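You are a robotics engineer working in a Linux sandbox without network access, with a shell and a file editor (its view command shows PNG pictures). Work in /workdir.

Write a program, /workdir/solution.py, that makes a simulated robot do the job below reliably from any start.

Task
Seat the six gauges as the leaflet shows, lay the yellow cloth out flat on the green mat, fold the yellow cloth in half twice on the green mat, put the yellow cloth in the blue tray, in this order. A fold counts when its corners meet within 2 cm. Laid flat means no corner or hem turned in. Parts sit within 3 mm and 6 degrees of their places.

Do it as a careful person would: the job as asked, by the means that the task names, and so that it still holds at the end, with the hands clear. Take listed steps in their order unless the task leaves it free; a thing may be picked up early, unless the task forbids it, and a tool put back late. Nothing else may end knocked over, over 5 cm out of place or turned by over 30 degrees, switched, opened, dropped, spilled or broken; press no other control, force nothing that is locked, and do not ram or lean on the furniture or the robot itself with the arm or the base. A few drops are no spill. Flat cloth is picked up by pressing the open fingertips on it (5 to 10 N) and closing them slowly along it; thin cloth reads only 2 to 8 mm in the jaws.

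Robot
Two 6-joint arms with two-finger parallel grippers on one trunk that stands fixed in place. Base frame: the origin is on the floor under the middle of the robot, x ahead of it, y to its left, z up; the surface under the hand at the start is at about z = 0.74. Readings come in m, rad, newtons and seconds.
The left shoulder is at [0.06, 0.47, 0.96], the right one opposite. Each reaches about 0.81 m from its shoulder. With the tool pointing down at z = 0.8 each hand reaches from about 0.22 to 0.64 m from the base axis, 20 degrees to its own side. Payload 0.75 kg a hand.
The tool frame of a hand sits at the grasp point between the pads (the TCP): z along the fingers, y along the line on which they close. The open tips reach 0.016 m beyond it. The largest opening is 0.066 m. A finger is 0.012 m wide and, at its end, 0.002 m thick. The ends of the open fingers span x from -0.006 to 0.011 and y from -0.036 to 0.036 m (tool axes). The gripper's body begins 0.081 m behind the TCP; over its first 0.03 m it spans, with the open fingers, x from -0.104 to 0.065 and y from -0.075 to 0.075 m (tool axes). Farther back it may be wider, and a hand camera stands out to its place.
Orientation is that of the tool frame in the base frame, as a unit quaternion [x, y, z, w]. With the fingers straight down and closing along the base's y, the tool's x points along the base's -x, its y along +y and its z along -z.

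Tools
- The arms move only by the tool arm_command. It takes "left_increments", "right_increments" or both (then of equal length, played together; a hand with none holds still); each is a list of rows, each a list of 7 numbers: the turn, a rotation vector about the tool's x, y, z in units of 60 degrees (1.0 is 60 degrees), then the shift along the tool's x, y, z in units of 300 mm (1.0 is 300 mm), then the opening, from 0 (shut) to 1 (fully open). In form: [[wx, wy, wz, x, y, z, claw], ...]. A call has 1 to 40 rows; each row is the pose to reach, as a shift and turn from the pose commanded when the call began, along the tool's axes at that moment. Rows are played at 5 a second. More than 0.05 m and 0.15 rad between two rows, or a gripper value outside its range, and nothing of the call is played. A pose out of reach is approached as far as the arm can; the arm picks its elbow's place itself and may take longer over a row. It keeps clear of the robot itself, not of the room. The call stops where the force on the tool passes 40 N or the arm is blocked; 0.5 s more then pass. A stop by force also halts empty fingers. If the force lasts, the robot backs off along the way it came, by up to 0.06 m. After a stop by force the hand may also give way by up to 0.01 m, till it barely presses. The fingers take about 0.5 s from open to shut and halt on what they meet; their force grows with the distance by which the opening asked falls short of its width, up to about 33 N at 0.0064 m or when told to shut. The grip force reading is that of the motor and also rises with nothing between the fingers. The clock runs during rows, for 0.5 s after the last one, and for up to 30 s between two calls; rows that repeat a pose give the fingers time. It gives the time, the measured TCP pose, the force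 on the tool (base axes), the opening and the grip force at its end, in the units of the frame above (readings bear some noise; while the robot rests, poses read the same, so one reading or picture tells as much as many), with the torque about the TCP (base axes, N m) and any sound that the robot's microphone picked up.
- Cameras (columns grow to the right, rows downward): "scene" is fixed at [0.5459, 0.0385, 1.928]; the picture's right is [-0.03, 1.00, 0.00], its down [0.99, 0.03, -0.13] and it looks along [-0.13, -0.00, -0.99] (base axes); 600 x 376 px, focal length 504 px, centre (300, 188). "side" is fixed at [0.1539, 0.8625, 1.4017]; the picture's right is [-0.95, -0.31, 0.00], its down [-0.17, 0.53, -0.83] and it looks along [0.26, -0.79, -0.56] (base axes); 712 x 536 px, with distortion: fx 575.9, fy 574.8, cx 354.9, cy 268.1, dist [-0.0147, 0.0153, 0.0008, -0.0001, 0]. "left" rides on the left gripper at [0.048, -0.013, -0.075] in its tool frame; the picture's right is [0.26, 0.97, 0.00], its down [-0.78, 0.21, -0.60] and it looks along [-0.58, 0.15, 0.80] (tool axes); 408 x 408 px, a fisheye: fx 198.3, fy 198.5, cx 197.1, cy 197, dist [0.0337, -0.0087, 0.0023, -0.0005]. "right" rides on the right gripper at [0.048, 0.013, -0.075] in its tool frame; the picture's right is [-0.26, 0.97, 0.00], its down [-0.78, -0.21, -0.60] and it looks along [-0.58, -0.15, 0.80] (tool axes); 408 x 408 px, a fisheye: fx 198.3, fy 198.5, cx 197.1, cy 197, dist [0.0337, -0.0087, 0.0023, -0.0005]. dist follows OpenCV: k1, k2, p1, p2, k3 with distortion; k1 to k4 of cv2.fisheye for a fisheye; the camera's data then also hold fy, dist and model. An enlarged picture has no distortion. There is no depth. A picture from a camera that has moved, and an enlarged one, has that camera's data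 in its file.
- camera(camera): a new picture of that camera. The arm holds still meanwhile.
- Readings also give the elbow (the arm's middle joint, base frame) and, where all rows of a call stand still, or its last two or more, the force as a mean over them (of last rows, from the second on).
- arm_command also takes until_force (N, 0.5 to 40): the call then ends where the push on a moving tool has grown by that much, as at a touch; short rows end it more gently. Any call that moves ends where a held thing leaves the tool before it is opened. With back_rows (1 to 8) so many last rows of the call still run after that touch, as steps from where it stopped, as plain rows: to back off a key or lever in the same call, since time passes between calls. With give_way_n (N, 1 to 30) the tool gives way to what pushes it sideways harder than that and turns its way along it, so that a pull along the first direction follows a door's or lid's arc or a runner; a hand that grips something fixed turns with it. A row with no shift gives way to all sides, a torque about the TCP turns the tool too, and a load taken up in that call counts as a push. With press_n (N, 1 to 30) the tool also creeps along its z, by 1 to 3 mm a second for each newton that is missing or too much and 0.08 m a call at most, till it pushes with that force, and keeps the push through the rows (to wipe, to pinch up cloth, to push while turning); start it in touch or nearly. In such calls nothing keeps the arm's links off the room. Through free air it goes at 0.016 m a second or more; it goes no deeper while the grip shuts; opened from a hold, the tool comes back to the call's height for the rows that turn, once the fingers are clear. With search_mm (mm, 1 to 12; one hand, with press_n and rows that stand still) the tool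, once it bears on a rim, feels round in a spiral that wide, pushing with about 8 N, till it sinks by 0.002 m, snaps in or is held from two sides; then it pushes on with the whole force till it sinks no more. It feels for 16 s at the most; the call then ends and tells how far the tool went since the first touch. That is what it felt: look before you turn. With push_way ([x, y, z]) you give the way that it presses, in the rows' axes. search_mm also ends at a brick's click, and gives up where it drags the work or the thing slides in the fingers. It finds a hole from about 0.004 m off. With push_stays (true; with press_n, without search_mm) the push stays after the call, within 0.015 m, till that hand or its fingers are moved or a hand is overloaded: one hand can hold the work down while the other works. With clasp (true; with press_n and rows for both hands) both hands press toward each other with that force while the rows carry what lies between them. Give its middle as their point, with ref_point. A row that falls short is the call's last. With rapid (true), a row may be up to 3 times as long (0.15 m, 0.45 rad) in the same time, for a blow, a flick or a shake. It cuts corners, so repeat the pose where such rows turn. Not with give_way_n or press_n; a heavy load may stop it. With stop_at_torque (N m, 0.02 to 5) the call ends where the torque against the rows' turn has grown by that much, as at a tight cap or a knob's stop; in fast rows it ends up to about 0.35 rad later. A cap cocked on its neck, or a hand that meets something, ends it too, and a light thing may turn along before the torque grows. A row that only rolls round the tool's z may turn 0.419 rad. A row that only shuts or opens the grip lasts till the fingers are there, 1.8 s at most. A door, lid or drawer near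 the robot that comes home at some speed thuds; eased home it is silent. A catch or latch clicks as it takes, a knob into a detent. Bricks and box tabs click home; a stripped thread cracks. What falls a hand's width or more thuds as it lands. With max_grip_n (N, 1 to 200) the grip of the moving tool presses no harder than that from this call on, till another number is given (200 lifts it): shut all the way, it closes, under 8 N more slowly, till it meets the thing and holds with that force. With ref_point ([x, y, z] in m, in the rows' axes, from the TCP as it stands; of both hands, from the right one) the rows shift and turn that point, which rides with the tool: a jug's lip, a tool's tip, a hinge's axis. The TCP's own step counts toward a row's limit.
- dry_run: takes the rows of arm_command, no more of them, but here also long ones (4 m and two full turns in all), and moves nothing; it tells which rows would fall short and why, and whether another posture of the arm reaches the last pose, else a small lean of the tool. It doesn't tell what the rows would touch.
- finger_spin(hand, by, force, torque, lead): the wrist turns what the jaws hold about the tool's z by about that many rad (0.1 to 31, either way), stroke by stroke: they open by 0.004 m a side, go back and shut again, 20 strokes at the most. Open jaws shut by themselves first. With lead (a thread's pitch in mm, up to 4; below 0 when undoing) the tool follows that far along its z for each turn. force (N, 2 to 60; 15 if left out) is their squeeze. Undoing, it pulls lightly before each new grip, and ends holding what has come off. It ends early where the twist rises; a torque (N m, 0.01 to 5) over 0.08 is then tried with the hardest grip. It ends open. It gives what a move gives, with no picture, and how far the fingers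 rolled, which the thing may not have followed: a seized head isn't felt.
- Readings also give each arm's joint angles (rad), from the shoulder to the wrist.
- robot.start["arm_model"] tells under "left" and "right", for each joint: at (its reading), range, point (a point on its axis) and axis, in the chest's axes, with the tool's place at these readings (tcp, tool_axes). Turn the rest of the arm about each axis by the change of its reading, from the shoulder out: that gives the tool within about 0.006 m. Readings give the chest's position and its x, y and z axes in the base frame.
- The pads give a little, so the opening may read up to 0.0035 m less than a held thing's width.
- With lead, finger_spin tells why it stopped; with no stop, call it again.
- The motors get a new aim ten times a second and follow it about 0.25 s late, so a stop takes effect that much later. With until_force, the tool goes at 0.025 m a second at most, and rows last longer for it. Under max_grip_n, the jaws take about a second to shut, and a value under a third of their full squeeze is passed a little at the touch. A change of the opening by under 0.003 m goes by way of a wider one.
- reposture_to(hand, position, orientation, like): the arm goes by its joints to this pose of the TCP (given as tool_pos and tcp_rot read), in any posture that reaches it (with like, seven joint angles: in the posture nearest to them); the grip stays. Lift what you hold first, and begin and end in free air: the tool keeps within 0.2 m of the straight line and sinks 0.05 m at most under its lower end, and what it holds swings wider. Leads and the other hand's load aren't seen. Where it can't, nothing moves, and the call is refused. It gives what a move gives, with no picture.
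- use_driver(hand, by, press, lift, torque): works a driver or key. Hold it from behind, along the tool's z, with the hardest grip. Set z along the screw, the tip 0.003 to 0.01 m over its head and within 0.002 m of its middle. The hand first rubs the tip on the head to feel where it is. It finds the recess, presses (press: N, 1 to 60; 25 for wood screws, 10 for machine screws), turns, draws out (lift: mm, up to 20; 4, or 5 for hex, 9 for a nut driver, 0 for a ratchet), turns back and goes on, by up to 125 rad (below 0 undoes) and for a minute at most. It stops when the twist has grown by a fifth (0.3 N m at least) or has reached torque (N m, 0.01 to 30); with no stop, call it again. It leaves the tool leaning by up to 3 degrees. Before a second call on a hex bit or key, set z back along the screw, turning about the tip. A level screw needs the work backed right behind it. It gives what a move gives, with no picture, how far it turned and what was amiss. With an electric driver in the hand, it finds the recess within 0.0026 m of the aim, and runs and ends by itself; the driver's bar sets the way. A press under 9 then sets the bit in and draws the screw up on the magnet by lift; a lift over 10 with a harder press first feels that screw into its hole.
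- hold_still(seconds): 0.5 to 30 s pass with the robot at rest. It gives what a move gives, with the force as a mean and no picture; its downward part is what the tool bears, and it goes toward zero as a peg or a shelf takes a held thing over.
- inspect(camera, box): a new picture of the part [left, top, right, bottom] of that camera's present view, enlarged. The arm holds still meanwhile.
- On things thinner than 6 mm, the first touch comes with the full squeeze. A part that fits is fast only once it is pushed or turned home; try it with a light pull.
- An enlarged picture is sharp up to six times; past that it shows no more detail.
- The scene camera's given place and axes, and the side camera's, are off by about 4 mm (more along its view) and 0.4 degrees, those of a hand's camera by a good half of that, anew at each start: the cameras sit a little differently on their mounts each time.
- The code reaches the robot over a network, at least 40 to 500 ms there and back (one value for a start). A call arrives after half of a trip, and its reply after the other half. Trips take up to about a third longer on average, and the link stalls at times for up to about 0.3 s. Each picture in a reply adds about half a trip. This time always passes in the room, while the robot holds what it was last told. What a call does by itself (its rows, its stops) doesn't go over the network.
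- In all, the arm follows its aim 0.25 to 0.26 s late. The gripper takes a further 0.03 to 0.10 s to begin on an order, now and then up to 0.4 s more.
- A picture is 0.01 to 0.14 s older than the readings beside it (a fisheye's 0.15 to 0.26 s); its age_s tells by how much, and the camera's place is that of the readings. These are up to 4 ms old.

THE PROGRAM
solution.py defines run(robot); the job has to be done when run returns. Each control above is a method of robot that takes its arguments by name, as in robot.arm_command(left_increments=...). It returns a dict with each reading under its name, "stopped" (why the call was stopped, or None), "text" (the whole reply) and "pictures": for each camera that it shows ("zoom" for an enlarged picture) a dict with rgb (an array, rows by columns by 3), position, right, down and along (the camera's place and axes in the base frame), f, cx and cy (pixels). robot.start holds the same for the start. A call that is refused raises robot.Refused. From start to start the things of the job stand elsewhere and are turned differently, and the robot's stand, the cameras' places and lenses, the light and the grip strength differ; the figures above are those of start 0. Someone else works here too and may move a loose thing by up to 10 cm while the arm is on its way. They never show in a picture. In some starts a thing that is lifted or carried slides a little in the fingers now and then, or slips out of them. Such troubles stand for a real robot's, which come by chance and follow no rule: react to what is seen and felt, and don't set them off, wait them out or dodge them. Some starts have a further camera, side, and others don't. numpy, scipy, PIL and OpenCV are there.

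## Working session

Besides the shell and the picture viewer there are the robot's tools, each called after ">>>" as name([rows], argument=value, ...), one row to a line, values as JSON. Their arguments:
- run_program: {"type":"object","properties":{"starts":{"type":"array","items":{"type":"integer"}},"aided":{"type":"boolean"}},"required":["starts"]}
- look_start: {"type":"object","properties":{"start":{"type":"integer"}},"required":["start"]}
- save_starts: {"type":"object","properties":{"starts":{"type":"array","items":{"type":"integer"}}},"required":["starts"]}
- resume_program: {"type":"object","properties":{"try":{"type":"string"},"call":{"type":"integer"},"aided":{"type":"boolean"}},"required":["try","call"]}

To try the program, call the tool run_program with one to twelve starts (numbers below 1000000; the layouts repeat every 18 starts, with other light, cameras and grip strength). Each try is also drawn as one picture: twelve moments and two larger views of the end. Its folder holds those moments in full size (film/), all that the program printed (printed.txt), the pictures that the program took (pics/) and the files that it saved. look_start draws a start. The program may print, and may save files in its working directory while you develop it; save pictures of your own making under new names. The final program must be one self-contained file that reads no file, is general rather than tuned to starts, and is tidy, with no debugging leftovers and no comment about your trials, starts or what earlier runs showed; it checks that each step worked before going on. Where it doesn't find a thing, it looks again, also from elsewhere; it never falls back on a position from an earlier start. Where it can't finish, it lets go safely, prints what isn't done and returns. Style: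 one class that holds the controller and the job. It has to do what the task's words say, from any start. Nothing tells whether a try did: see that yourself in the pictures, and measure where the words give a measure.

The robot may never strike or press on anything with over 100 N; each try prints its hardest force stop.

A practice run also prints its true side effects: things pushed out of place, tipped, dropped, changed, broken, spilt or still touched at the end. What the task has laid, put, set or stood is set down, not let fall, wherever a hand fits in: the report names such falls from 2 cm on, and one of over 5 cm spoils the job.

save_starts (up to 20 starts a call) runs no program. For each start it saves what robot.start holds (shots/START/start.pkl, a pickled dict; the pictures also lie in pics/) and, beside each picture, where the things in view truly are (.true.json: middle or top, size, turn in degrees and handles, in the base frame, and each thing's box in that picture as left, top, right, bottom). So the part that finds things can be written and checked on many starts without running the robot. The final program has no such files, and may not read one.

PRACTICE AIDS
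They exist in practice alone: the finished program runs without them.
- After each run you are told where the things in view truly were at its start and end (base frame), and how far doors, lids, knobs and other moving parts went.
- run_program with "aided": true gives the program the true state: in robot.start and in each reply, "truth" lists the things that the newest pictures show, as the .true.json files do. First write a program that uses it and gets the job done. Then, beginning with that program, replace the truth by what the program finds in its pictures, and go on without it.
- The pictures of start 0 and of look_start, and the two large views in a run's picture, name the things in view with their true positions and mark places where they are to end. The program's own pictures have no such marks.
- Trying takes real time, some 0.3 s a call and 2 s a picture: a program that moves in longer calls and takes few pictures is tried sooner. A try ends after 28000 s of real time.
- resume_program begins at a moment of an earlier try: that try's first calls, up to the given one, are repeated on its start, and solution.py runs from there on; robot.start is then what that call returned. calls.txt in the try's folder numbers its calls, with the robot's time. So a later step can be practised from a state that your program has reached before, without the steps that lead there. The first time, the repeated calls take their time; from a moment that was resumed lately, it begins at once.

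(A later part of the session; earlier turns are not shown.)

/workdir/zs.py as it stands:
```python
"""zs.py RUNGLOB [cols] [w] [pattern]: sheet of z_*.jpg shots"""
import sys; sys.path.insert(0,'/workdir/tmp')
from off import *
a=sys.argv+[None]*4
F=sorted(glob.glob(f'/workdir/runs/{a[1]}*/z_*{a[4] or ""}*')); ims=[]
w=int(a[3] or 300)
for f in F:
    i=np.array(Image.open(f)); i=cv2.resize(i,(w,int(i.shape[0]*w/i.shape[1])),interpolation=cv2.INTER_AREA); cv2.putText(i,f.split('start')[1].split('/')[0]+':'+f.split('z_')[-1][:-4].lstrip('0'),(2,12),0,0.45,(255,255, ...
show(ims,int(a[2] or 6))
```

```bash
cd /workdir && cat src/p5_cloth.py
```

```text
#BEGIN CONSTANTS
CLOTH_SIDE = 0.30
PINCH_OPENING = 0.05
GATHERED = 0.0038
LIGHT_GRIP = 2.5
FIRM_GRIP = 5
HEM_HOLD = 0.26
HELD_CLOTH = 0.0009
HANG_Z = 1.07
WIDEST_HOLD = 0.262
DRAG_CURVE = ((0.04, 1, 0), (0.3, 0.88, 0.1), (0.55, 0.72, 0.25), (0.76, 0.48, 0.45), (0.9, 0.24, 0.65), (0.98, 0.08, 0.85), (1, 0, 1))
DRAW_IN_CURVE = ((0.04, 0.275), (0.3, 0.238), (0.55, 0.177), (0.75, 0.104), (0.9, 0.05), (1, 0.03), (1.005, 0.019), (1.01, 0.008))
TRAY_TOP = 0.77
TRAY_SIDE = 0.208
CORNER_WEIGHTS = [1.23, -0.45, -0.52, 0.09, -0.1, -0.94, -0.73, -0.28]
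Hold = namedtuple("Hold", "middle yaw span axes")
#END CONSTANTS
    # ---------------------------------------------------------------- seeing the cloth

    def find_tray(self, picture):
        """Finds the blue tray, and lists all that stands around the mat as upright posts."""
        points = self.plane(self.mat + [-0.16, -0.62], (200, 220), TRAY_TOP, 0.002)
        red, yellow, light = self.tints(self.mosaic([picture], points))
        labels, count = ndimage.label(cv2.morphologyEx(((yellow < -0.25) & (red < -0.15)).astype(np.uint8), cv2.MORPH_OPEN, disc(1)))
        boxes = [cv2.minAreaRect(points[labels == label][:, :2].astype(np.float32)) for label in range(1, count + 1)]
        boxes = [box for box in boxes if np.abs(np.array(box[1]) - TRAY_SIDE).max() < 0.025]
        if not boxes:
            raise Trouble("the blue tray is not in view")
        self.tray = np.array(boxes[0][0]), wrap(boxes[0][2], 90)
        rim = [self.tray[0] + TRAY_SIDE * (way(angle) / 2 + slide * way(angle + 90))
               for angle in self.tray[1] + np.arange(0, 360, 90) for slide in np.linspace(-0.5, 0.5, 20)]
        self.around = np.vstack([self.posts(), [(*point, 0.003, TRAY_TOP) for point in rim]])
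        self.log("tray", *self.tray, boxes[0][1])  #dbg

    def cloth_mask(self, image, points):
        red, yellow, light = self.tints(image)
        sure = (yellow > 0.6) & (red > -0.08) & (red < 0.45) & (light > 3.3)
        likely = sure | (self.on_mat(points, 0.006) & (red > -0.1) & (yellow > 0.2))
        sure = largest_blob(cv2.morphologyEx(sure.astype(np.uint8), cv2.MORPH_OPEN, disc(2)))
        labels = ndimage.label(cv2.morphologyEx(likely.astype(np.uint8), cv2.MORPH_OPEN, disc(1)))[0]
        return ndimage.binary_fill_holes(np.isin(labels, labels[sure]) & (labels > 0))

    def look_at_cloth(self):
        """The cloth from above, with both hands out of the way."""
        self.park(*HANDS)
        frame = self.take("scene")
        with contextlib.suppress(Trouble):
            self.find_tray(frame)
        points = self.plane(MAP_ORIGIN, np.array(MAP_SHAPE) // 3, MAT_Z, 3 * MAP_STEP)
        near = np.abs(points[..., :2] - self.mat - [-0.02, -0.15]) < [0.235, 0.5]
        mask = self.cloth_mask(self.mosaic([frame], points) * near.all(-1, keepdims=True), points)
        if mask.sum() * (3 * MAP_STEP) ** 2 < 0.004:
            raise Trouble("the yellow cloth is not in view")
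        low, high = points[mask][:, :2].min(0) - 0.03, points[mask][:, :2].max(0) + 0.03
        points = self.plane(low, ((high - low) / MAP_STEP).astype(int), MAT_Z + 0.002)
        image = self.mosaic([frame] + self.take_tiles(low + 0.02, high - 0.02), points)
        cloth = {"image": image, "origin": low, "mask": self.cloth_mask(image, points)}
        cloth["outline"] = low + MAP_STEP * self.smooth_outline(cloth["mask"])
        cloth["middle"] = points[cloth["mask"]][:, :2].mean(0)
        cloth["area"] = cloth["mask"].sum() * MAP_STEP ** 2
        self.dump("cloth", cloth=cloth, truth=self.truth("yellow cloth"), mat=self.mat)  #dbg
        return cloth

    @staticmethod
    def smooth_outline(mask):
        """A mask's outline in cells, anticlockwise and evenly spaced."""
        outline = ndimage.gaussian_filter1d(outline_of(mask), 1.0, axis=0, mode="wrap")
        if (outline[:, 0] * np.roll(outline[:, 1], -1) - outline[:, 1] * np.roll(outline[:, 0], -1)).sum() < 0:
            outline = outline[::-1]
        outline = np.vstack([outline, outline[:1]])
        run = np.r_[0, np.cumsum(length(np.diff(outline, axis=0)))]
        return np.stack([np.interp(np.arange(0, run[-1] - 0.5), run, column) for column in outline.T], 1)

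    def find_tips(self, cloth):
        """The points of the cloth's outline, each with the odds that it is one of the cloth's own corners."""
        outline = self.smooth_outline(cloth["mask"])
        red, _, light = self.tints(cloth["image"], 1.0)
        inside = cv2.erode(cloth["mask"].astype(np.uint8), disc(6)) > 0
        stripes = np.clip(red - np.median(red[cloth["mask"]]) - 0.03, 0, 0.05) / 0.05
        creases = length(np.stack(np.gradient(blur(light, 1.0)), -1))

        def bend(reach):
            ahead, behind = np.roll(outline, -reach, 0) - outline, outline - np.roll(outline, reach, 0)
            return np.degrees(np.arctan2(behind[:, 0] * ahead[:, 1] - behind[:, 1] * ahead[:, 0], (ahead * behind).sum(1)))

        bends = {reach: bend(reach) for reach in (5, 12, 25, 45)}
        peak = bends[5] + bends[12] + bends[25]
        cells = np.moveaxis(np.indices(inside.shape), 0, -1)
        tips = []
        for index in np.flatnonzero((peak == ndimage.maximum_filter1d(peak, 41, mode="wrap")) & (peak > 70)):
            tip = outline[index]
            sides = [outline[(index + sign * np.arange(4, 41)) % len(outline)] - tip for sign in (1, -1)]
            ways = [unit(side[20] - side[0]) for side in sides]
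            inward = heading(ways[0]) + (heading(ways[1]) - heading(ways[0])) % 360 / 2
            along = (cells - tip) @ np.array([way(inward - 45), way(inward + 45)]).T
            cell = inside & (along.max(-1) < 58) & (along.min(-1) > -10)
            near = cell & (along.max(-1) < 40)
            crooked = sum(np.std(side @ [-straight[1], straight[0]]) for side, straight in zip(sides, ways))
            features = [min(bends[5][index], 75) / 30, abs(bends[12][index] - 88) / 30, max(0, 85 - bends[25][index]) / 30,
                        max(0, bends[25][index] - 95) / 30, np.log(crooked + 0.5),
                        np.sqrt(stripes[cell].mean()) * 5 if cell.any() else 1,
                        np.log(creases[near].mean() * 100 + 0.3) if near.any() else 1, 1.0]
            tips.append({"at": cloth["origin"] + MAP_STEP * tip, "index": index, "inward": inward, "sharp": bends[25][index] > 60,
                         "features": features,  #dbg
                         "odds": 1 / (1 + np.exp(-np.dot(features, CORNER_WEIGHTS)))})
        return tips

    @staticmethod
    def corners_of(cloth, yaw):
        """Where the straight sides of an oblong cloth meet, seen along about this heading:
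        near left, near right, far right, far left."""
        outline = cloth["outline"]
        yaw += wrap(cv2.minAreaRect((outline / MAP_STEP).astype(np.float32))[2] - yaw, 90)
        ends = [np.argmax(outline @ way(yaw + angle)) for angle in (45, 135, 225, 315, 45)]
        lines = []
        for first, last in zip(ends, ends[1:]):
            side = np.roll(outline, -first, 0)[:max(4, (last - first) % len(outline))]
            side = side[len(side) // 10:len(side) - len(side) // 10]
            dx, dy, x, y = cv2.fitLine(side.astype(np.float32), cv2.DIST_L1, 0, 1e-4, 1e-3).ravel()
            lines.append(np.cross([x, y, 1], [x + dx, y + dy, 1]))
        corners = np.cross(lines, np.roll(lines, -1, 0))
        return corners[:, :2] / (corners[:, 2:] + 1e-9)

    def glance(self, hand, middle, reach=0.12):
        """The points around a middle at which a hand's camera shows cloth lying on the bench."""
        points = self.plane(np.asarray(middle)[:2] - reach, (int(2 * reach / MAP_STEP),) * 2, MAT_Z + 0.002)
        image = self.mosaic([self.locate(hand)], points)
        mask = self.cloth_mask(image, points)
        self.trace_mask("g" + hand[0], image, mask)  #dbg
        return points[mask][:, :2]

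    # ---------------------------------------------------------------- handling the cloth

    def plan_pinch(self, hand, point, across, inward, least_pitch=14):
        """The best way to pinch at a point, closing along about the heading across: cost and pose.
        The heading inward leads farther onto the cloth."""
        bearing, plans = self.bearing(hand, point), []
        for yaw in bearing + np.arange(-100, 101, 5):
            plans.append((abs(wrap(yaw + 90 - across, 180)) + 0.03 * abs(yaw - bearing), yaw))
        best = np.inf, None
        for cost, yaw in sorted(plans):
            for pitch in range(least_pitch, 45, 3):
                total = cost + 0.3 * pitch + max(0, pitch - 35)
                if total >= best[0]:
                    break
                pose = self.tips_to(at(point, self.ground(point)), tool_axes(yaw, pitch),
                                    claw=PINCH_OPENING / MAX_OPENING, inward=0.005 * way(inward))
                distance, bend = self.stretch(hand, pose["to"], pose["axes"])
                if (0.26 < distance < 0.565 and 0.4 < bend < 2
                        and self.clearance(pose["to"], pose["axes"], PINCH_OPENING, self.around) > 0.006):
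                    best = total, pose
        return best

    def touch_down(self, poses):
        """Presses the open fingertips of one or both hands on the cloth."""
        self.move(**{hand: [dict(pose, to=at(pose["to"], 0.9)), {"by": UP * (pose["to"][2] - 0.865)}] for hand, pose in poses.items()})
        for hand in poses:
            self.locate(hand)
            self.trim(hand)
        self.move(pace=0.012, **{hand: {"to": pose["to"] + UP * 0.005} for hand, pose in poses.items()})
        down = unit(sum(-UP @ self.goal[hand][1] for hand in poses))
        self.move(rest=0, options={"press_n": 6.5, "push_way": down.tolist()}, **{hand: {"rows": 5} for hand in poses})

    def jaws(self, hands, opening, force=200, rows=1):
        """Brings the jaws to an opening; cloth that shifts between them may stop a call on the way."""
        for _ in range(4):
            with contextlib.suppress(Trouble):
                self.move(rest=2, options={"max_grip_n": force}, **{hand: {"claw": opening / MAX_OPENING, "rows": rows} for hand in hands})
                return
            rows = 2
        self.claw.update({hand: opening / MAX_OPENING for hand in hands})

    def lift_off(self, *hands, by=0.025):
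        """Raises hands that have pressed on the bench, and takes up the height that the pressing has left them at."""
        with contextlib.suppress(Trouble):
            self.move(pace=0.012, **{hand: {"by": UP * by} for hand in hands})
        for hand in hands:
            self.aim[hand] = self.aim[hand][0] + UP * (self.pose(hand)[0] - self.goal[hand][0]), self.aim[hand][1]

    def pinch(self, poses, force, attempts=3):
        """Gathers the cloth with one or both hands and lifts it a little. It is held lightly, because
        a hard squeeze leaves kinks. A hand that gets nothing tries again farther in."""
        for attempt in range(attempts):
            if attempt:
                self.move(rest=0, options={"max_grip_n": 200}, **{hand: {"by": UP * 0.03} for hand in poses})
                poses = {hand: dict(pose, to=pose["to"] + at(pose["inward"], 0)) for hand, pose in poses.items()}
            self.touch_down(poses)
            self.trace_tips("pre", poses)  #dbg
            self.jaws(poses, GATHERED, rows=6)
            self.jaws(poses, 0, force)
            self.lift_off(*poses)
            self.log("PINCH", *[f"{h[0]}{self.opening(h) * 1e3:.1f}mm/{self.reading[h + '_finger_force']:.0f}N" for h in poses])  #dbg
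            self.trace_tips("pin", poses)  #dbg
            poses = {hand: pose for hand, pose in poses.items() if self.opening(hand) < HELD_CLOTH}
            if not poses:
                return
        self.check_hold(*poses)

    def check_hold(self, *hands):
        for hand in hands:
            if self.opening(hand) < HELD_CLOTH:
                raise Trouble(f"the {hand} hand does not hold the cloth")

    def within_reach(self, hand, point, axes, reach=0.565):
        """A waypoint for the fingertips with these axes, leant outward or inward only as far as reach demands."""
        across = at(way(self.bearing(hand, point) - 90), 0)
        for lean in sorted(range(-30, 91), key=abs):
            pose = self.tips_to(point, turn(across * np.radians(lean)) @ axes)
            distance, bend = self.stretch(hand, pose["to"], pose["axes"])
            if distance < reach and 0.38 < bend < 2.0:
                if point[2] > 0.86 or (self.clearance(pose["to"], pose["axes"], 0.03, self.around) > 0.005 and (
                        pose["to"] + self.gripper_shape(0.0) @ pose["axes"].T)[:, 2].min() > min(0.755, point[2] - 0.01)):
                    return pose
                break
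        raise Trouble(f"the {hand} hand cannot reach {np.round(point, 2)}")

    @staticmethod
    def hold_of(poses, splay=14, tilt=0):
        """How two hands will hold the cloth after these pinches: wrists splayed apart, fingers tilted outward."""
        left, right = (poses[hand]["to"] + poses[hand]["axes"] @ TIPS for hand in HANDS)
        yaw = wrap(heading(left - right) - 90)
        rolls = {hand: np.clip(wrap(heading(poses[hand]["axes"][:, 1]) - 90 - yaw + 45 * SIDE[hand]), -85, 85) - 45 * SIDE[hand]
                 for hand in HANDS}
        axes = {hand: turn([0, -np.radians(tilt), 0]) @ turn([-np.radians(splay) * SIDE[hand], 0, 0]) @ tool_axes(rolls[hand])
                for hand in HANDS}
        return Hold((left + right)[:2] / 2, yaw, length((left - right)[:2]) - 0.005, axes)

    def abreast(self, hold, path):
        """Routes for both hands with the cloth between them; a path lists their middle, height and heading."""
        routes = {hand: [self.within_reach(hand, at(middle + way(yaw + 90) * SIDE[hand] * hold.span / 2, z),
                                           turn(UP * np.radians(yaw)) @ hold.axes[hand]) for middle, z, yaw in path]
                  for hand in HANDS}
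        if min(self.hand_gap([(pose["to"], pose["axes"]) for pose in pair]) for pair in zip(*routes.values())) < 0.022:
            raise Trouble("the hands would come too close")
        return routes

    @staticmethod
    def hang_path(hold, middle, yaw, z):
        """A path that peels the held cloth off the bench and turns it as it comes free."""
        return [(hold.middle + part * (middle - hold.middle), height, hold.yaw + turned * (yaw - hold.yaw))
                for part, height, turned in ((0.05, 0.87, 0.1), (0.2, 0.97, 0.35), (0.55, z, 0.75), (1, z, 1))]

    @staticmethod
    def drag_path(start, end, yaw, drop, low):
        """A path that lays cloth hanging down by drop so that its lowest hem always trails."""
        travel = length(end - start)
        return [(start + unit(end - start) * (ahead * drop + dragged * (travel - drop)), max(low, MAT_Z + height * drop), yaw)
                for ahead, height, dragged in DRAG_CURVE]

    @staticmethod
    def first_feasible(plan, choices):
        """The plan for the first of these choices with which it is within reach."""
        for choice in choices:
            with contextlib.suppress(Trouble):
                return plan(choice)
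        raise Trouble("the cloth cannot be laid within reach")

    def let_go(self, *hands):
        """Opens the hands and draws them off; shutting them then tells whether cloth has come along."""
        for claw in (0.5, 1.0, 1.0):
            axes = {hand: self.goal[hand][1] for hand in hands}
            self.jaws(hands, 0.016)
            self.move(rest=2, **{hand: {"claw": claw, "by": axes[hand][:, 1] * axes[hand][2, 1] * claw * 0.045, "rows": 3} for hand in hands})
            self.move(pace=0.014, rest=0, **{hand: [{"by": -0.017 * axes[hand][:, 2]}, {"by": UP * 0.055}] for hand in hands})
            self.jaws(hands, 0)
            hands = [hand for hand in hands if self.opening(hand) > HELD_CLOTH]
            if not hands:
                return
            self.log("HOOKED", hands)  #dbg
            self.move(pace=0.02, **{hand: {"by": -UP * 0.06} for hand in hands})

    def trail(self, hand):
        """Lets the cloth hang from one hand, then draws it out across the mat toward that hand's side."""
        side, route, now = SIDE[hand], [], self.tips(hand)
        roll = np.clip(wrap(heading(self.goal[hand][1][:, 1]) - 90 - self.bearing(hand, now)), -70, 70)
        path = [at(now, max(now[2], 0.95)), at(now, 1.17)] + [
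            at(self.mat + [-0.06, y * side], z) for y, z in ((-0.14, 1.17), (-0.13, 1.08), (-0.03, 0.94), (0.08, 0.81), (0.15 - 0.02 * side, 0.765))]
        for point in path:
            bearing = self.bearing(hand, point)
            route.append(self.first_feasible(lambda back: self.within_reach(hand, point - at(back * way(bearing), 0), tool_axes(bearing + roll)),
                                             np.arange(0, 0.3, 0.01)))
        self.move(rest=3, **{hand: route[:3]})
        self.move(pace=0.03, **{hand: route[3:]})
        self.let_go(hand)

    def recover_cloth(self):
        """After trouble, lays whatever the hands still hold on the bench, and frees them."""
        holding = [hand for hand in HANDS if self.claw[hand] == 0 and self.opening(hand) > HELD_CLOTH]
        if not holding or max(self.tips(hand)[2] for hand in holding) < 0.83:
            self.let_go(*[hand for hand in HANDS if self.tips(hand)[2] < 0.83] or HANDS)
            return
        other = HANDS[holding[-1] == "left"]
        self.move(**{other: {"claw": 1.0}})
        self.move(**{other: {"by": at(-0.05 * way(self.bearing(other, self.tips(other))), 0.04)}})
        self.park(other)
        self.trail(holding[-1])

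    # ---------------------------------------------------------------- laying the cloth flat

    def find_grips(self, cloth):
        """Places to take hold of. The fingers close along the cloth's outline, and keep far enough
        from its points to leave no kink in a corner."""
        outline, grips = cloth["outline"], []
        spots = [(tip, side * 38) for tip in cloth["tips"] for side in (1, -1)]
        spots += [({"at": outline[index], "index": index, "sharp": False, "odds": 0.0}, 0) for index in range(0, len(outline) - 10, 25)
                  if all(abs(wrap(index - tip["index"], len(outline))) > 50 for tip in cloth["tips"])]
        for spot, slide in spots:
            behind, middle, ahead = outline[(spot["index"] + slide + np.array([-25, 0, 25])) % len(outline)]
            along = heading(ahead - behind)
            point = middle + 0.012 * way(along + 90)
            fingers = (point + np.outer([-0.5, 0.5], PINCH_OPENING * way(along)) - cloth["origin"]) / MAP_STEP
            off = 2 - ndimage.map_coordinates(cloth["mask"].astype(float), fingers.T, order=0).sum()
            kinks = sum(tip["odds"] for tip in cloth["tips"] if length(tip["at"] - point) < 0.03)
            tried = sum(length(point - place) < 0.02 for place in self.tried)
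            grips.append(dict(spot, point=point, along=along, worth=spot["odds"] + 0.2 * spot["sharp"] - 0.3 * off - kinks - 0.5 * tried))
        return grips

    def plan_grip(self, hand, grip):
        return self.plan_pinch(hand, grip["point"], grip["along"], grip["along"] + 90)

    def lane(self, x):
        """A point on the line along which the cloth is laid, this far beyond the mat's middle."""
        return np.array([self.mat[0] + x, np.clip(0, self.mat[1] - 0.012, self.mat[1])])

    def plan_spread(self, hold, span):
        """Paths to hang the cloth from both hands and to lay it on the mat, moving outward."""
        def plan(far):
            start = self.lane(max(-0.2, far - 0.31, 0.28 - self.mat[0]))
            paths = (self.hang_path(hold, self.lane(-0.12), 0, HANG_Z),
                     [(start, HANG_Z, 0)] + self.drag_path(start, self.lane(far), 0, 0.25, MAT_Z + 0.035))
            self.abreast(hold._replace(span=span), paths[0][-1:] + paths[1])
            self.abreast(hold, paths[0])
            return paths

        return self.first_feasible(plan, np.arange(0.14, 0.05, -0.015))

    def choose_pair(self, cloth, grips):
        """The best two grips for opening the cloth further with both hands: their pinches, or None."""
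        pairs = []
        for left, right in itertools.permutations(grips, 2):
            span, yaw = length(left["point"] - right["point"]), wrap(heading(left["point"] - right["point"]) - 90)
            if 0.13 < span < 0.31 and abs(yaw) < 100 and max(left["odds"], right["odds"]) > 0:
                detour = abs(wrap(left["index"] - right["index"], len(cloth["outline"]))) * MAP_STEP / (length(left["at"] - right["at"]) + 1e-3) - 1
                worth = left["worth"] + right["worth"] + max(left["odds"], right["odds"]) / 2 + 2 * min(1.0, span / WIDEST_HOLD)
                pairs.append((worth - min(1.5, 8 * detour) - abs(yaw) / 300 - left["at"][0] - right["at"][0], left, right))
        best = -np.inf, None, None
        for worth, left, right in sorted(pairs, key=lambda pair: -pair[0])[:60]:
            if worth < best[0]:
                break
            (cost, pose), (other_cost, other) = self.plan_grip("left", left), self.plan_grip("right", right)
            worth -= (cost + other_cost) / 150
            if worth > best[0] and self.hand_gap([(one["to"], one["axes"]) for one in (pose, other)]) > 0.025:
                with contextlib.suppress(Trouble):
                    self.plan_spread(self.hold_of({"left": pose, "right": other}), WIDEST_HOLD)
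                    best = worth, {"left": pose, "right": other}, (left, right)
        return best[1:]

    def tauten(self, hold):
        """Parts the hands low over the bench until the cloth between them is about taut, which shows as a growing lag.
        Returns the new hold."""
        def lag():
            left, right = (place + axes @ TIPS for place, axes in map(self.pose, HANDS))
            return hold.span - length(left - right)

        place, lags = [(hold.middle, MAT_Z + 0.06, hold.yaw)], []
        while hold.span < WIDEST_HOLD - 0.005:
            wider = hold._replace(span=min(WIDEST_HOLD, hold.span + 0.009 * bool(lags)))
            try:
                routes = self.abreast(wider, place)
            except Trouble:
                break
            hold = wider
            self.move(pace=0.02, **routes)
            lags.append(lag())
            if lags[-1] > max(0.006, min(lags[-3:]) + 0.005):
                self.log("TAUT", hold.span, np.array(lags[-6:]) * 1e3)  #dbg
                return hold._replace(span=hold.span - lags[-1] - 0.006)
        self.log("WIDE", hold.span, np.array(lags[-6:]) * 1e3)  #dbg
        return hold

    def spread(self, poses):
        """Hangs the cloth from two pinches and lays it outward, which leaves its free hem nearest to the robot."""
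        hold = self.hold_of(poses)
        hang, lay = self.plan_spread(hold, max(hold.span, WIDEST_HOLD))
        self.log("SPREAD span", hold.span, "yaw", hold.yaw, "to", lay[-1][0][0] - self.mat[0])  #dbg
        self.pinch(poses, FIRM_GRIP)
        may_tauten, self.slipped = not self.slipped, True
        if may_tauten:
            hold = self.tauten(hold)
        self.check_hold(*HANDS)
        self.move(pace=0.035, rest=4, **self.abreast(hold, hang))
        self.check_hold(*HANDS)
        self.slipped = False
        self.move(pace=0.025, **self.abreast(hold, lay))
        self.let_go(*HANDS)

    def free_hem(self, cloth):
        """The left and right corner of a whole, straight hem that faces the robot, or None."""
        outline, hems = cloth["outline"], []
        for left, right in itertools.permutations([tip for tip in cloth["tips"] if tip["odds"] > 0.25], 2):
            span, yaw = length(left["at"] - right["at"]), wrap(heading(left["at"] - right["at"]) - 90)
            run = (right["index"] - left["index"]) % len(outline) * MAP_STEP
            skew = max(abs(wrap(left["inward"] - yaw + 45)), abs(wrap(right["inward"] - yaw - 45)))
            if 0.27 < span < 0.315 and run < 0.32 and abs(yaw) < 45 and skew < 25:
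                hems.append((left["odds"] + right["odds"], left["at"], right["at"]))
        self.log("HEMS", *[(round(h[0], 2), round(length(h[1] - h[2]), 3)) for h in hems])  #dbg
        return max(hems, key=lambda hem: hem[0])[1:] if hems else None

    def plan_draw_in(self, corners):
        """Shallow pinches at both corners of a hem, and routes to hang the cloth from them and to lay it toward the robot.
        The hem stays a little slack and the fingers point along the trailing cloth, or it would be creased."""
        yaw = wrap(heading(corners[0] - corners[1]) - 90)
        poses = {hand: self.plan_pinch(hand, corner - 0.001 * way(yaw) - 0.014 * SIDE[hand] * way(yaw + 90), yaw, yaw)[1]
                 for hand, corner in zip(HANDS, corners)}
        if not all(poses.values()):
            raise Trouble("the cloth's corners are out of reach")
        hold = self.hold_of(poses, 8, 40)._replace(span=HEM_HOLD)

        def plan(far):
            start, end = self.lane(far), self.lane(max(-0.145, far - 0.305, 0.325 - self.mat[0]))
            lay = [(start + gone * (end - start), MAT_Z + height, 0) for gone, height in DRAW_IN_CURVE]
            return poses, self.abreast(hold, self.hang_path(hold, start, 0, HANG_Z)), self.abreast(hold, lay)

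        return self.first_feasible(plan, np.arange(0.17, 0.08, -0.015))

    def draw_in(self, poses, hang, lay):
        self.log("DRAW IN")  #dbg
        self.pinch(poses, LIGHT_GRIP)
        self.move(pace=0.035, rest=3, **hang)
        self.check_hold(*HANDS)
        self.move(pace=0.02, **lay)
        self.let_go(*HANDS)

    def fetch(self, grips):
        """Draws the cloth out across the mat with one hand."""
        plans = [(*self.plan_grip(hand, grip), hand, grip) for grip in grips for hand in HANDS
                 if abs(grip["point"][1] - 0.47 * SIDE[hand]) < 0.65]
        plans = [plan for plan in plans if plan[1]]
        if not plans:
            raise Trouble("the yellow cloth is out of reach")
        _, pose, hand, grip = min(plans, key=lambda plan: plan[0] / 150 - plan[3]["worth"])
        self.log("FETCH", hand, grip["odds"])  #dbg
        self.tried.append(grip["point"])
        self.pinch({hand: pose}, FIRM_GRIP)
        self.trail(hand)

    def measure(self, cloth, yaw):
        """An oblong cloth's corners, its sides (near, right, far, left), and how far its outline falls short
        of each corner."""
        corners = self.corners_of(cloth, yaw)
        short = length(cloth["outline"][:, None] - corners).min(0)
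        return corners, length(np.roll(corners, -1, 0) - corners), short

    def lies_flat(self, cloth, slack):
        """Whether the cloth lies on the mat at its full size, with no corner or hem turned in; slack widens the limits."""
        corners, sides, short = self.measure(cloth, 0)
        self.log("FLAT?", cloth["area"] / 0.09, sides * 1e3, short * 1e3)  #dbg
        return (cloth["area"] > (0.955 - 2 * slack) * CLOTH_SIDE ** 2 and np.abs(sides - CLOTH_SIDE).max() < 0.018 + slack
                and short.max() < 0.012 + slack / 2 and self.on_mat(corners, -slack).all()
                and abs(wrap(heading(corners[0] - corners[1]) - 90)) < 20)

    def open_further(self, cloth, stuck):
        """One move that opens the cloth: by a free hem if there is one, else by two grips, else by one."""
        corners = self.free_hem(cloth)
        if corners and not self.drawn_in:
            self.drawn_in = True
            self.draw_in(*self.plan_draw_in(corners))
            return
        self.drawn_in = False
        grips = self.find_grips(cloth)
        poses, pair = (None, None) if stuck else self.choose_pair(cloth, grips)
        if poses:
            self.log("PAIR", *[grip["odds"] for grip in pair]); self.trace_pair(pair)  #dbg
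            self.tried += [grip["point"] for grip in pair]
            self.spread(poses)
        else:
            self.fetch(grips)
        self.tried.clear()

    def lay_flat(self):
        """Opens the cloth move by move until it lies flat. Returns the view of it."""
        shares = []
        for _ in range(self.most_moves):
            try:
                cloth = self.look_at_cloth()
                self.trace_cloth(f"n{self.robot._n}", cloth)  #dbg
                if self.lies_flat(cloth, min(0.02, 0.003 * sum(share > 0.9 for share in shares))):
                    return cloth
                shares.append(cloth["area"] / CLOTH_SIDE ** 2)
                stuck = len(shares) > 3 and shares[-1] < 0.55 and np.ptp(shares[-3:]) < 0.05
                if stuck:
                    shares.append(0)
                self.open_further(dict(cloth, tips=self.find_tips(cloth)), stuck)
            except Trouble as trouble:
                print("Trying again:", trouble)
                self.log("TROUBLE", trouble)  #dbg
                self.recover_cloth()
        raise Trouble("the cloth could not be laid flat")
```

```bash
cd /workdir && cat src/p1_arm.py | head -220; cat last.sh; cat src/dbg.py
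```

```text
    # ---------------------------------------------------------------- arms

    def __init__(self, robot):
        self.robot = robot
        self.reading = robot.start
        self.chain, self.aim, self.goal, self.claw = {}, {}, {}, {}
        self.joints, self.slide, self.offset = {}, {}, {}
        self.error, self.doubt, self.mount = {}, {}, {}
        self.gain, self.frames = {}, {}
        chest = np.array(robot.start["chest position"])
        used = [0, 1, 3, 4, 5, 6]
        for hand in HANDS:
            model = robot.start["arm_model"][hand]
            chain = self.chain[hand] = {
                "at": np.array(model["at"])[used], "range": np.array(model["range"])[used],
                "point": np.array(model["point"])[used] + chest, "axis": unit(np.array(model["axis"])[used]),
                "tcp": np.array(model["tcp"]) + chest,
                "axes": turn(turn_of(np.array(model["tool_axes"]).T))}
            self.aim[hand] = self.goal[hand] = chain["tcp"], chain["axes"]
            self.claw[hand] = min(1.0, self.opening(hand) / MAX_OPENING)
            self.joints[hand] = chain["at"].copy()
            self.slide[hand], self.offset[hand] = np.zeros(6), np.zeros(3)
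            self.error[hand] = np.zeros(18)
            self.doubt[hand] = np.diag(np.r_[0.02, 0.01, 0.015, 0.06, 0.025, 0.05, 0.012, 0.02, 0.02,
                                             [0.002] * 3, [0.006, 0.006, 0.03], [0.008, 0.008, 0.003]] ** 2)
            picture = self.wrap_picture(robot.start["pictures"][hand], hand)
            self.mount[hand] = {"shift": np.zeros(3), "turn": picture["axes"] @ chain["axes"],
                                "place": (picture["place"] - chain["tcp"]) @ chain["axes"]}
        #INIT

    def opening(self, hand):
        return self.reading[hand + "_gripper_width"]

    def forward(self, hand, joints):
        """Tool pose and Jacobian of the arm as its motors know it."""
        chain = self.chain[hand]
        rotation, shift, axes, points = np.eye(3), np.zeros(3), [], []
        for axis, point, angle in zip(chain["axis"], chain["point"], joints - chain["at"]):
            axes.append(rotation @ axis)
            points.append(rotation @ point + shift)
            step = turn(axis * angle)
            shift = shift + rotation @ (point - step @ point)
            rotation = rotation @ step
        place, axes = rotation @ chain["tcp"] + shift, np.array(axes)
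        return place, rotation @ chain["axes"], np.vstack([np.cross(axes, place - np.array(points)).T, axes.T])

    def true_forward(self, hand, joints):
        """The same, corrected by the calibration: joint offsets, sag, tool offset and base offset."""
        error = self.error[hand]
        bent = joints + error[:6]
        bent[[1, 2, 4]] -= error[6:9] * self.forward(hand, joints)[2][2, [1, 2, 4]]
        place, axes, jacobian = self.forward(hand, bent)
        return place + axes @ error[9:12] + error[15:], axes @ turn(error[12:15]), jacobian

    def inverse(self, hand, place, axes, joints, true=True):
        joints = joints.copy()
        for _ in range(40):
            now, now_axes, jacobian = (self.true_forward if true else self.forward)(hand, joints)
            miss = np.r_[place - now, turn_of(axes @ now_axes.T)]
            if np.abs(miss).max() < 3e-5:
                return joints
            step = np.linalg.solve(jacobian.T @ jacobian + 1e-6 * np.eye(6), jacobian.T @ miss)
            joints += step / max(1.0, np.abs(step).max() / 0.3)
        raise Trouble(f"the {hand} hand cannot reach {np.round(place, 2)}")

    def read_joints(self, hand):
        """Joint angles, refined by the finer reading of the tool's pose."""
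        rough = np.array(self.reading[hand + "_joint angles"])[[0, 1, 3, 4, 5, 6]]
        place, axes, jacobian = self.forward(hand, rough)
        miss = np.array(self.reading[hand + "_tool_pos"]) - place
        return rough + jacobian[:3].T @ np.linalg.solve(jacobian[:3] @ jacobian[:3].T + 1e-3 * np.eye(3), miss)

    def pose(self, hand):
        """Where the tool truly is."""
        return self.true_forward(hand, self.read_joints(hand))[:2]

    def learn_pose(self, hand, joints, place, axes, noise):
        """Kalman update of the calibration from one measured tool pose."""
        now, now_axes, jacobian = self.true_forward(hand, joints)
        effect = np.zeros((6, 18))
        effect[:, :6] = jacobian
        effect[:, 6:9] = -jacobian[:, [1, 2, 4]] * jacobian[2, [1, 2, 4]]
        effect[:3, 9:12] = effect[3:, 12:15] = now_axes
        effect[:3, 15:] = np.eye(3)
        doubt = self.doubt[hand] + effect.T @ effect * 1e-7
        gain = doubt @ effect.T @ np.linalg.inv(effect @ doubt @ effect.T + noise)
        self.error[hand] = self.error[hand] + gain @ np.r_[place - now, turn_of(axes @ now_axes.T)]
        self.doubt[hand] = (np.eye(18) - gain @ effect) @ doubt

    def lag(self, hand, joints, slide):
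        """How far each motor's aim must lead its joint to overcome weight and friction."""
        lever = -self.forward(hand, joints)[2][2]
        middle = np.array([2, 12 - 42 * lever[1], -9 + 20 * lever[2], -11, 1 - 45 * lever[4], 5])
        width = np.array([2.5, 4 + 27 * lever[1], 7.5, 0, 3.5, 2.5])
        return (middle + width * slide) * 1e-3

    def stretch(self, hand, place, axes):
        """Distance from shoulder to wrist, and the wrist's bend (below 0 if upward), at a tool pose."""
        wrist = place - WRIST_LENGTH * axes[:, 2] - self.chain[hand]["point"][1]
        distance = length(wrist)
        slope = np.arcsin(wrist[2] / distance) - np.arccos(min(1.0, distance / 0.606))
        forearm = np.r_[np.cos(slope) * unit(wrist[:2]), np.sin(slope)]
        under = np.r_[np.sin(slope) * unit(wrist[:2]), -np.cos(slope)]
        return distance, np.copysign(np.arccos(np.clip(forearm @ axes[:, 2], -1, 1)), under @ axes[:, 2])

    def bearing(self, hand, place):
        return heading(np.asarray(place)[:2] - self.chain[hand]["point"][1][:2])

    def least_pitch(self, hand, place, yaw, limit=0.555, most=80):
        """The smallest lean with which a place is in easy reach, or None."""
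        for pitch in range(most + 1):
            distance, bend = self.stretch(hand, place, tool_axes(yaw, pitch))
            if distance < limit and 0.4 < bend < 2.0:
                return pitch
        return None

    def easy_axes(self, hand, place, yaw=None, pitch=0):
        """A comfortable tool orientation for a place."""
        yaw = self.bearing(hand, place) if yaw is None else yaw
        least = self.least_pitch(hand, place, yaw)
        least = 45 if least is None else least
        while pitch > least and self.stretch(hand, place, tool_axes(yaw, pitch))[1] < 0.4:
            pitch -= 2
        return tool_axes(yaw, max(pitch, least))

    def plan(self, routes, pace):
        """Cuts the hands' waypoints into equally many true poses, all within reach, with their openings."""
        paths = {hand: [] for hand in routes}
        now = {hand: (*self.goal[hand], self.claw[hand]) for hand in routes}
        for points in zip(*routes.values()):
            ends, rows = {}, 1
            for hand, point in zip(routes, points):
                place, axes, claw = now[hand]
                ends[hand] = (np.asarray(point.get("to", place), float) + point.get("by", 0.0),
                              point.get("axes", axes), point.get("claw", claw))
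                rows = max(rows, point.get("rows", 1), length(ends[hand][0] - place) / pace,
                           length(turn_of(axes.T @ ends[hand][1])) / min(0.13, 8 * pace))
            for hand in routes:
                (place, axes, claw), end = now[hand], ends[hand]
                spin = turn_of(axes.T @ end[1])
                for part in np.linspace(0, 1, int(np.ceil(rows - 1e-6)) + 1)[1:]:
                    between, turned = place + part * (end[0] - place), axes @ turn(part * spin)
                    wrist = between - WRIST_LENGTH * turned[:, 2] - self.chain[hand]["point"][1]
                    excess = length(wrist[:2]) - np.sqrt(max(0.0, FULL_REACH ** 2 - wrist[2] ** 2))
                    between[:2] -= max(0.0, excess) * unit(wrist[:2])
                    paths[hand].append((between, turned, claw + part * (end[2] - claw)))
            now = ends
        return paths

    def move(self, pace=0.035, rest=1, options=None, **routes):
        """Moves one or both hands through waypoints. A waypoint may give a place (to), a shift (by),
        an orientation (axes), an opening (claw) and a least number of rows."""
        routes = {hand: route if isinstance(route, list) else [route] for hand, route in routes.items()}
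        paths, aims, ends = self.plan(routes, pace), {}, {}
        for hand, path in paths.items():
            joints, slide = self.joints[hand], self.slide[hand]
            aims[hand] = [(*self.aim[hand], self.claw[hand])]
            for place, axes, claw in path:
                before, joints = joints, self.inverse(hand, place - self.offset[hand], axes, joints)
                if abs(joints[3]) > max(2.3, abs(before[3])):
                    raise Trouble(f"the {hand} wrist would have to flip")
                slide = np.clip(slide + (joints - before) / 0.002, -1, 1)
                aims[hand].append((*self.forward(hand, joints + self.lag(hand, joints, slide))[:2], claw))
            ends[hand] = joints, slide, path[-1][:2]
        for hand in paths:
            self.joints[hand], self.slide[hand], self.goal[hand] = ends[hand]
        self.play(aims, rest, options or {})

    def play(self, aims, rest, options):
        """Sends motor aims as rows; it is trouble if they are stopped or end far from the goal."""
        rows = {hand: [] for hand in aims}
        for pairs in zip(*(zip(aim, aim[1:]) for aim in aims.values())):
            spins = [turn_of(start[1].T @ end[1]) for start, end in pairs]
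            count = max(max(length(end[0] - start[0]) / 0.048, length(spin) / 0.145, 1.0)
                        for (start, end), spin in zip(pairs, spins))
            for hand, (start, end), spin in zip(aims, pairs, spins):
                for part in np.linspace(0, 1, int(np.ceil(count)) + 1)[1:]:
                    rows[hand].append((start[0] + part * (end[0] - start[0]), start[1] @ turn(part * spin),
                                       start[2] + part * (end[2] - start[2])))
        rows = {hand: path + path[-1:] * rest for hand, path in rows.items()}
        for first in range(0, len(next(iter(rows.values()))), 40):
            call = {}
            for hand, path in rows.items():
                place, axes = self.aim[hand]
                call[hand + "_increments"] = [
                    np.r_[turn_of(axes.T @ row[1]) / (np.pi / 3), (row[0] - place) @ axes / 0.3,
                          np.clip(row[2], 0, 1)].tolist() for row in path[first:first + 40]]
            self.reading = self.robot.arm_command(**call, **options)
            for hand, path in rows.items():
                last = path[first:first + 40][-1]
                self.aim[hand], self.claw[hand] = last[:2], last[2]
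            self.trace_call(rows, options)  #dbg
            if self.reading["stopped"] or "out of reach" in self.reading["text"]:
                short = max(length(self.pose(hand)[0] - self.goal[hand][0]) for hand in rows)
                for hand in rows:
                    self.resume(hand, exact=bool(self.reading["stopped"]))
                if self.reading["stopped"] or short > 0.025:
                    raise Trouble(self.reading["stopped"] or "a pose is out of reach")
                return

    def resume(self, hand, exact):
        """Takes up the pose at which a call has left a hand."""
        joints = self.joints[hand] = self.read_joints(hand)
        self.goal[hand], self.offset[hand] = self.pose(hand), np.zeros(3)
        self.aim[hand] = self.forward(hand, joints + (0 if exact else self.lag(hand, joints, 0)))[:2]
        if self.claw[hand] > 0:
            self.claw[hand] = min(1.0, self.opening(hand) / MAX_OPENING)

    def trim(self, hand, point=np.zeros(3), share=1.0):
        """Makes later moves allow for how far a point of the tool rests from where it was sent."""
        (place, axes), (sent, sent_axes, _) = self.pose(hand), self.true_forward(hand, self.joints[hand])
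        self.offset[hand] = self.offset[hand] + share * (place - sent + (axes - sent_axes) @ point - self.offset[hand])

    def regain_posture(self, hand, place, axes):
        """Goes by the joints to a pose in free air, in the arm's usual posture."""
        joints = self.chain[hand]["at"]
        for part in np.linspace(0, 1, 9)[1:]:
            start, start_axes = self.chain[hand]["tcp"], self.chain[hand]["axes"]
            joints = self.inverse(hand, start + part * (place - start), start_axes @ turn(part * turn_of(start_axes.T @ axes)), joints)
        aim = self.forward(hand, joints + self.lag(hand, joints, 0))[:2]
#!/bin/bash
# summary of the newest run + sheet
d=$(ls -d runs/* | tail -1); date +%T; echo $d; tail -3 $d/printed.txt | cut -c1-300
grep -v " mv \|dump\|STATE\|tray \[\|locate" $d/log.txt | cut -c1-220
python3 zs.py $(basename $d) ${1:-5} ${2:-300}
    # debugging aids (not in the final build)
    def log(self, *a):
        if not hasattr(self, "_f"):
            import time; self._f = open("log.txt", "w"); self._t = time.time(); self._np = 0; self._calls = []
        import time
        fmt = lambda v: np.array2string(np.asarray(v, float), precision=4 if np.abs(v).max() < 1.5 else 1, suppress_small=True, max_line_width=300).replace("\n", "") if isinstance(v, np.ndarray) and v.size else (f"{v:.4g}" if isinstance(v, (float, np.floating)) else str(v))
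        self._f.write(f"[c{self.robot._n} t{self.reading['time_s']:.0f} w{time.time() - self._t:.0f}] " + " ".join(" ".join(fmt(v).split()) for v in a) + "\n"); self._f.flush()

    def trace_call(self, rows, options):
        r = self.reading
        import pickle
        with open("calls.pkl", "ab") as f:
            for h in rows: pickle.dump(dict(h=h, aim=self.inverse(h, *self.aim[h], self.read_joints(h), true=False), q=self.read_joints(h), J=self.forward(h, self.read_joints(h))[2], F=r[h + "_ft_force"], T=r[h + "_torque"], opt=options, stopped=r["stopped"]), f)
        extra = [l for l in r["text"].split("\n") if not l.startswith(("time_s", "left_", "right_", "chest", "left joints", "right joints", "stops so far"))]
        self.log("  mv", len(next(iter(rows.values()))), *[f"{h[0]}:{np.round(self.pose(h)[0], 3).tolist()} e{np.round((self.pose(h)[0] - self.goal[h][0]) * 1e3, 1).tolist()} F{np.round(r[h + '_ft_force']).astype(int).tolist()} w{self.opening(h) * 1e3:.1f} g{r[h + '_finger_force']}".replace(", ", ",") for h in rows], *([options] if options else []), *extra)

    def trace_picture(self, camera, picture):
        pass

    def dump(self, name, **data):
        import pickle
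        self.log("dump", name)
        pickle.dump(data, open(f"d_{self.robot._n:04d}_{name}.pkl", "wb"))

    def save_state(self, name):
        import pickle
        pickle.dump({k: v for k, v in self.__dict__.items() if k not in ("robot", "_f", "_t", "_np", "_calls")}, open(f"state_{name}.pkl", "wb"))
        self.log("STATE", name)

    def truth(self, name):
        for t in self.robot._last.get("truth", []):
            if t["name"] == name: return t


    def before_pinch(self, hand, pose):
        t = self.truth("yellow cloth")
        if t:
            p = pose["to"] + pose["axes"] @ TIPS; k = np.array(t["own_corners"]); c = k[length(k - p).argmin()]
            self.log("corner-from-pinch", hand, (c - p) * 1e3)

    pics = False

    def shot(self, name, rgb):
        cv2.imwrite(f"z_{self.robot._n:04d}_{name}.jpg", rgb[..., ::-1])

    def trace_mask(self, name, image, mask):
        if self.pics:
            v = image.copy(); cv2.drawContours(v, cv2.findContours(mask.astype(np.uint8), 0, 1)[0], -1, (255, 0, 255)); self.shot(name, v)

    def trace_tips(self, name, hands, r=0.05):
        for h in hands if self.pics else ():
            p, A = self.pose(h)
            self.shot(name + h[0], self.take(h, p + (TIPS + r * np.array(list(itertools.product([-1, 1], [-1.2, 1.2], [0])))) @ A.T)["rgb"])

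    def trace_side(self, name, c, r=0.2):
        if not self.pics: return
        if "side" not in self.frames:
            try: self.frames["side"] = self.wrap_picture(self.robot.camera(camera="side")["pictures"]["side"], "side")
            except Exception: self.frames["side"] = None
        if self.frames["side"] is None: return
        px = self.project(self.frames["side"], np.asarray(c) + r * np.array(list(itertools.product([-.8, .8], [-1, 1], [-.7, .7]))))
        self.shot(name, self.enlarge("side", np.clip(px.min(0), 0, [690, 510]), np.clip(px.max(0), 20, [712, 536]))["rgb"])

    def trace_cloth(self, name, cloth):
        t = self.truth("yellow cloth"); rect = cv2.minAreaRect((cloth["outline"] * 1e3).astype(np.float32))
        self.log("CLOTH", name, "area", cloth["area"] / 0.09, "rect", np.sort(rect[1]), round(wrap(rect[2], 90)), "mid", cloth["middle"] - self.mat)
        if t:
            k = np.array(t["own_corners"])
            self.log("  TRUE", t["lies_open"], t["top_z"], "gaps", np.array([round(length(a - b) * 1e3) for a, b in itertools.combinations(k, 2)]), "z", (k[:, 2] - MAT_Z) * 1e3)
        self.shot(name, cloth["image"]); self.save_state(name)

    def trace_pair(self, pair):
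        t = self.truth("yellow cloth")
        if t: self.log("  true corner dist", *[round(length(np.array(t["own_corners"])[:, :2] - g["at"]).min() * 1e3) for g in pair])

    def trace_corners(self, name):
        if self.pics:
            self.take("scene"); t = self.truth("yellow cloth")
            if t: self.log("K", name, t["lies_open"], *[str(np.round((np.array(k) - at(self.mat, MAT_Z)) * 1e3).astype(int).tolist()) for k in t["own_corners"]])
```

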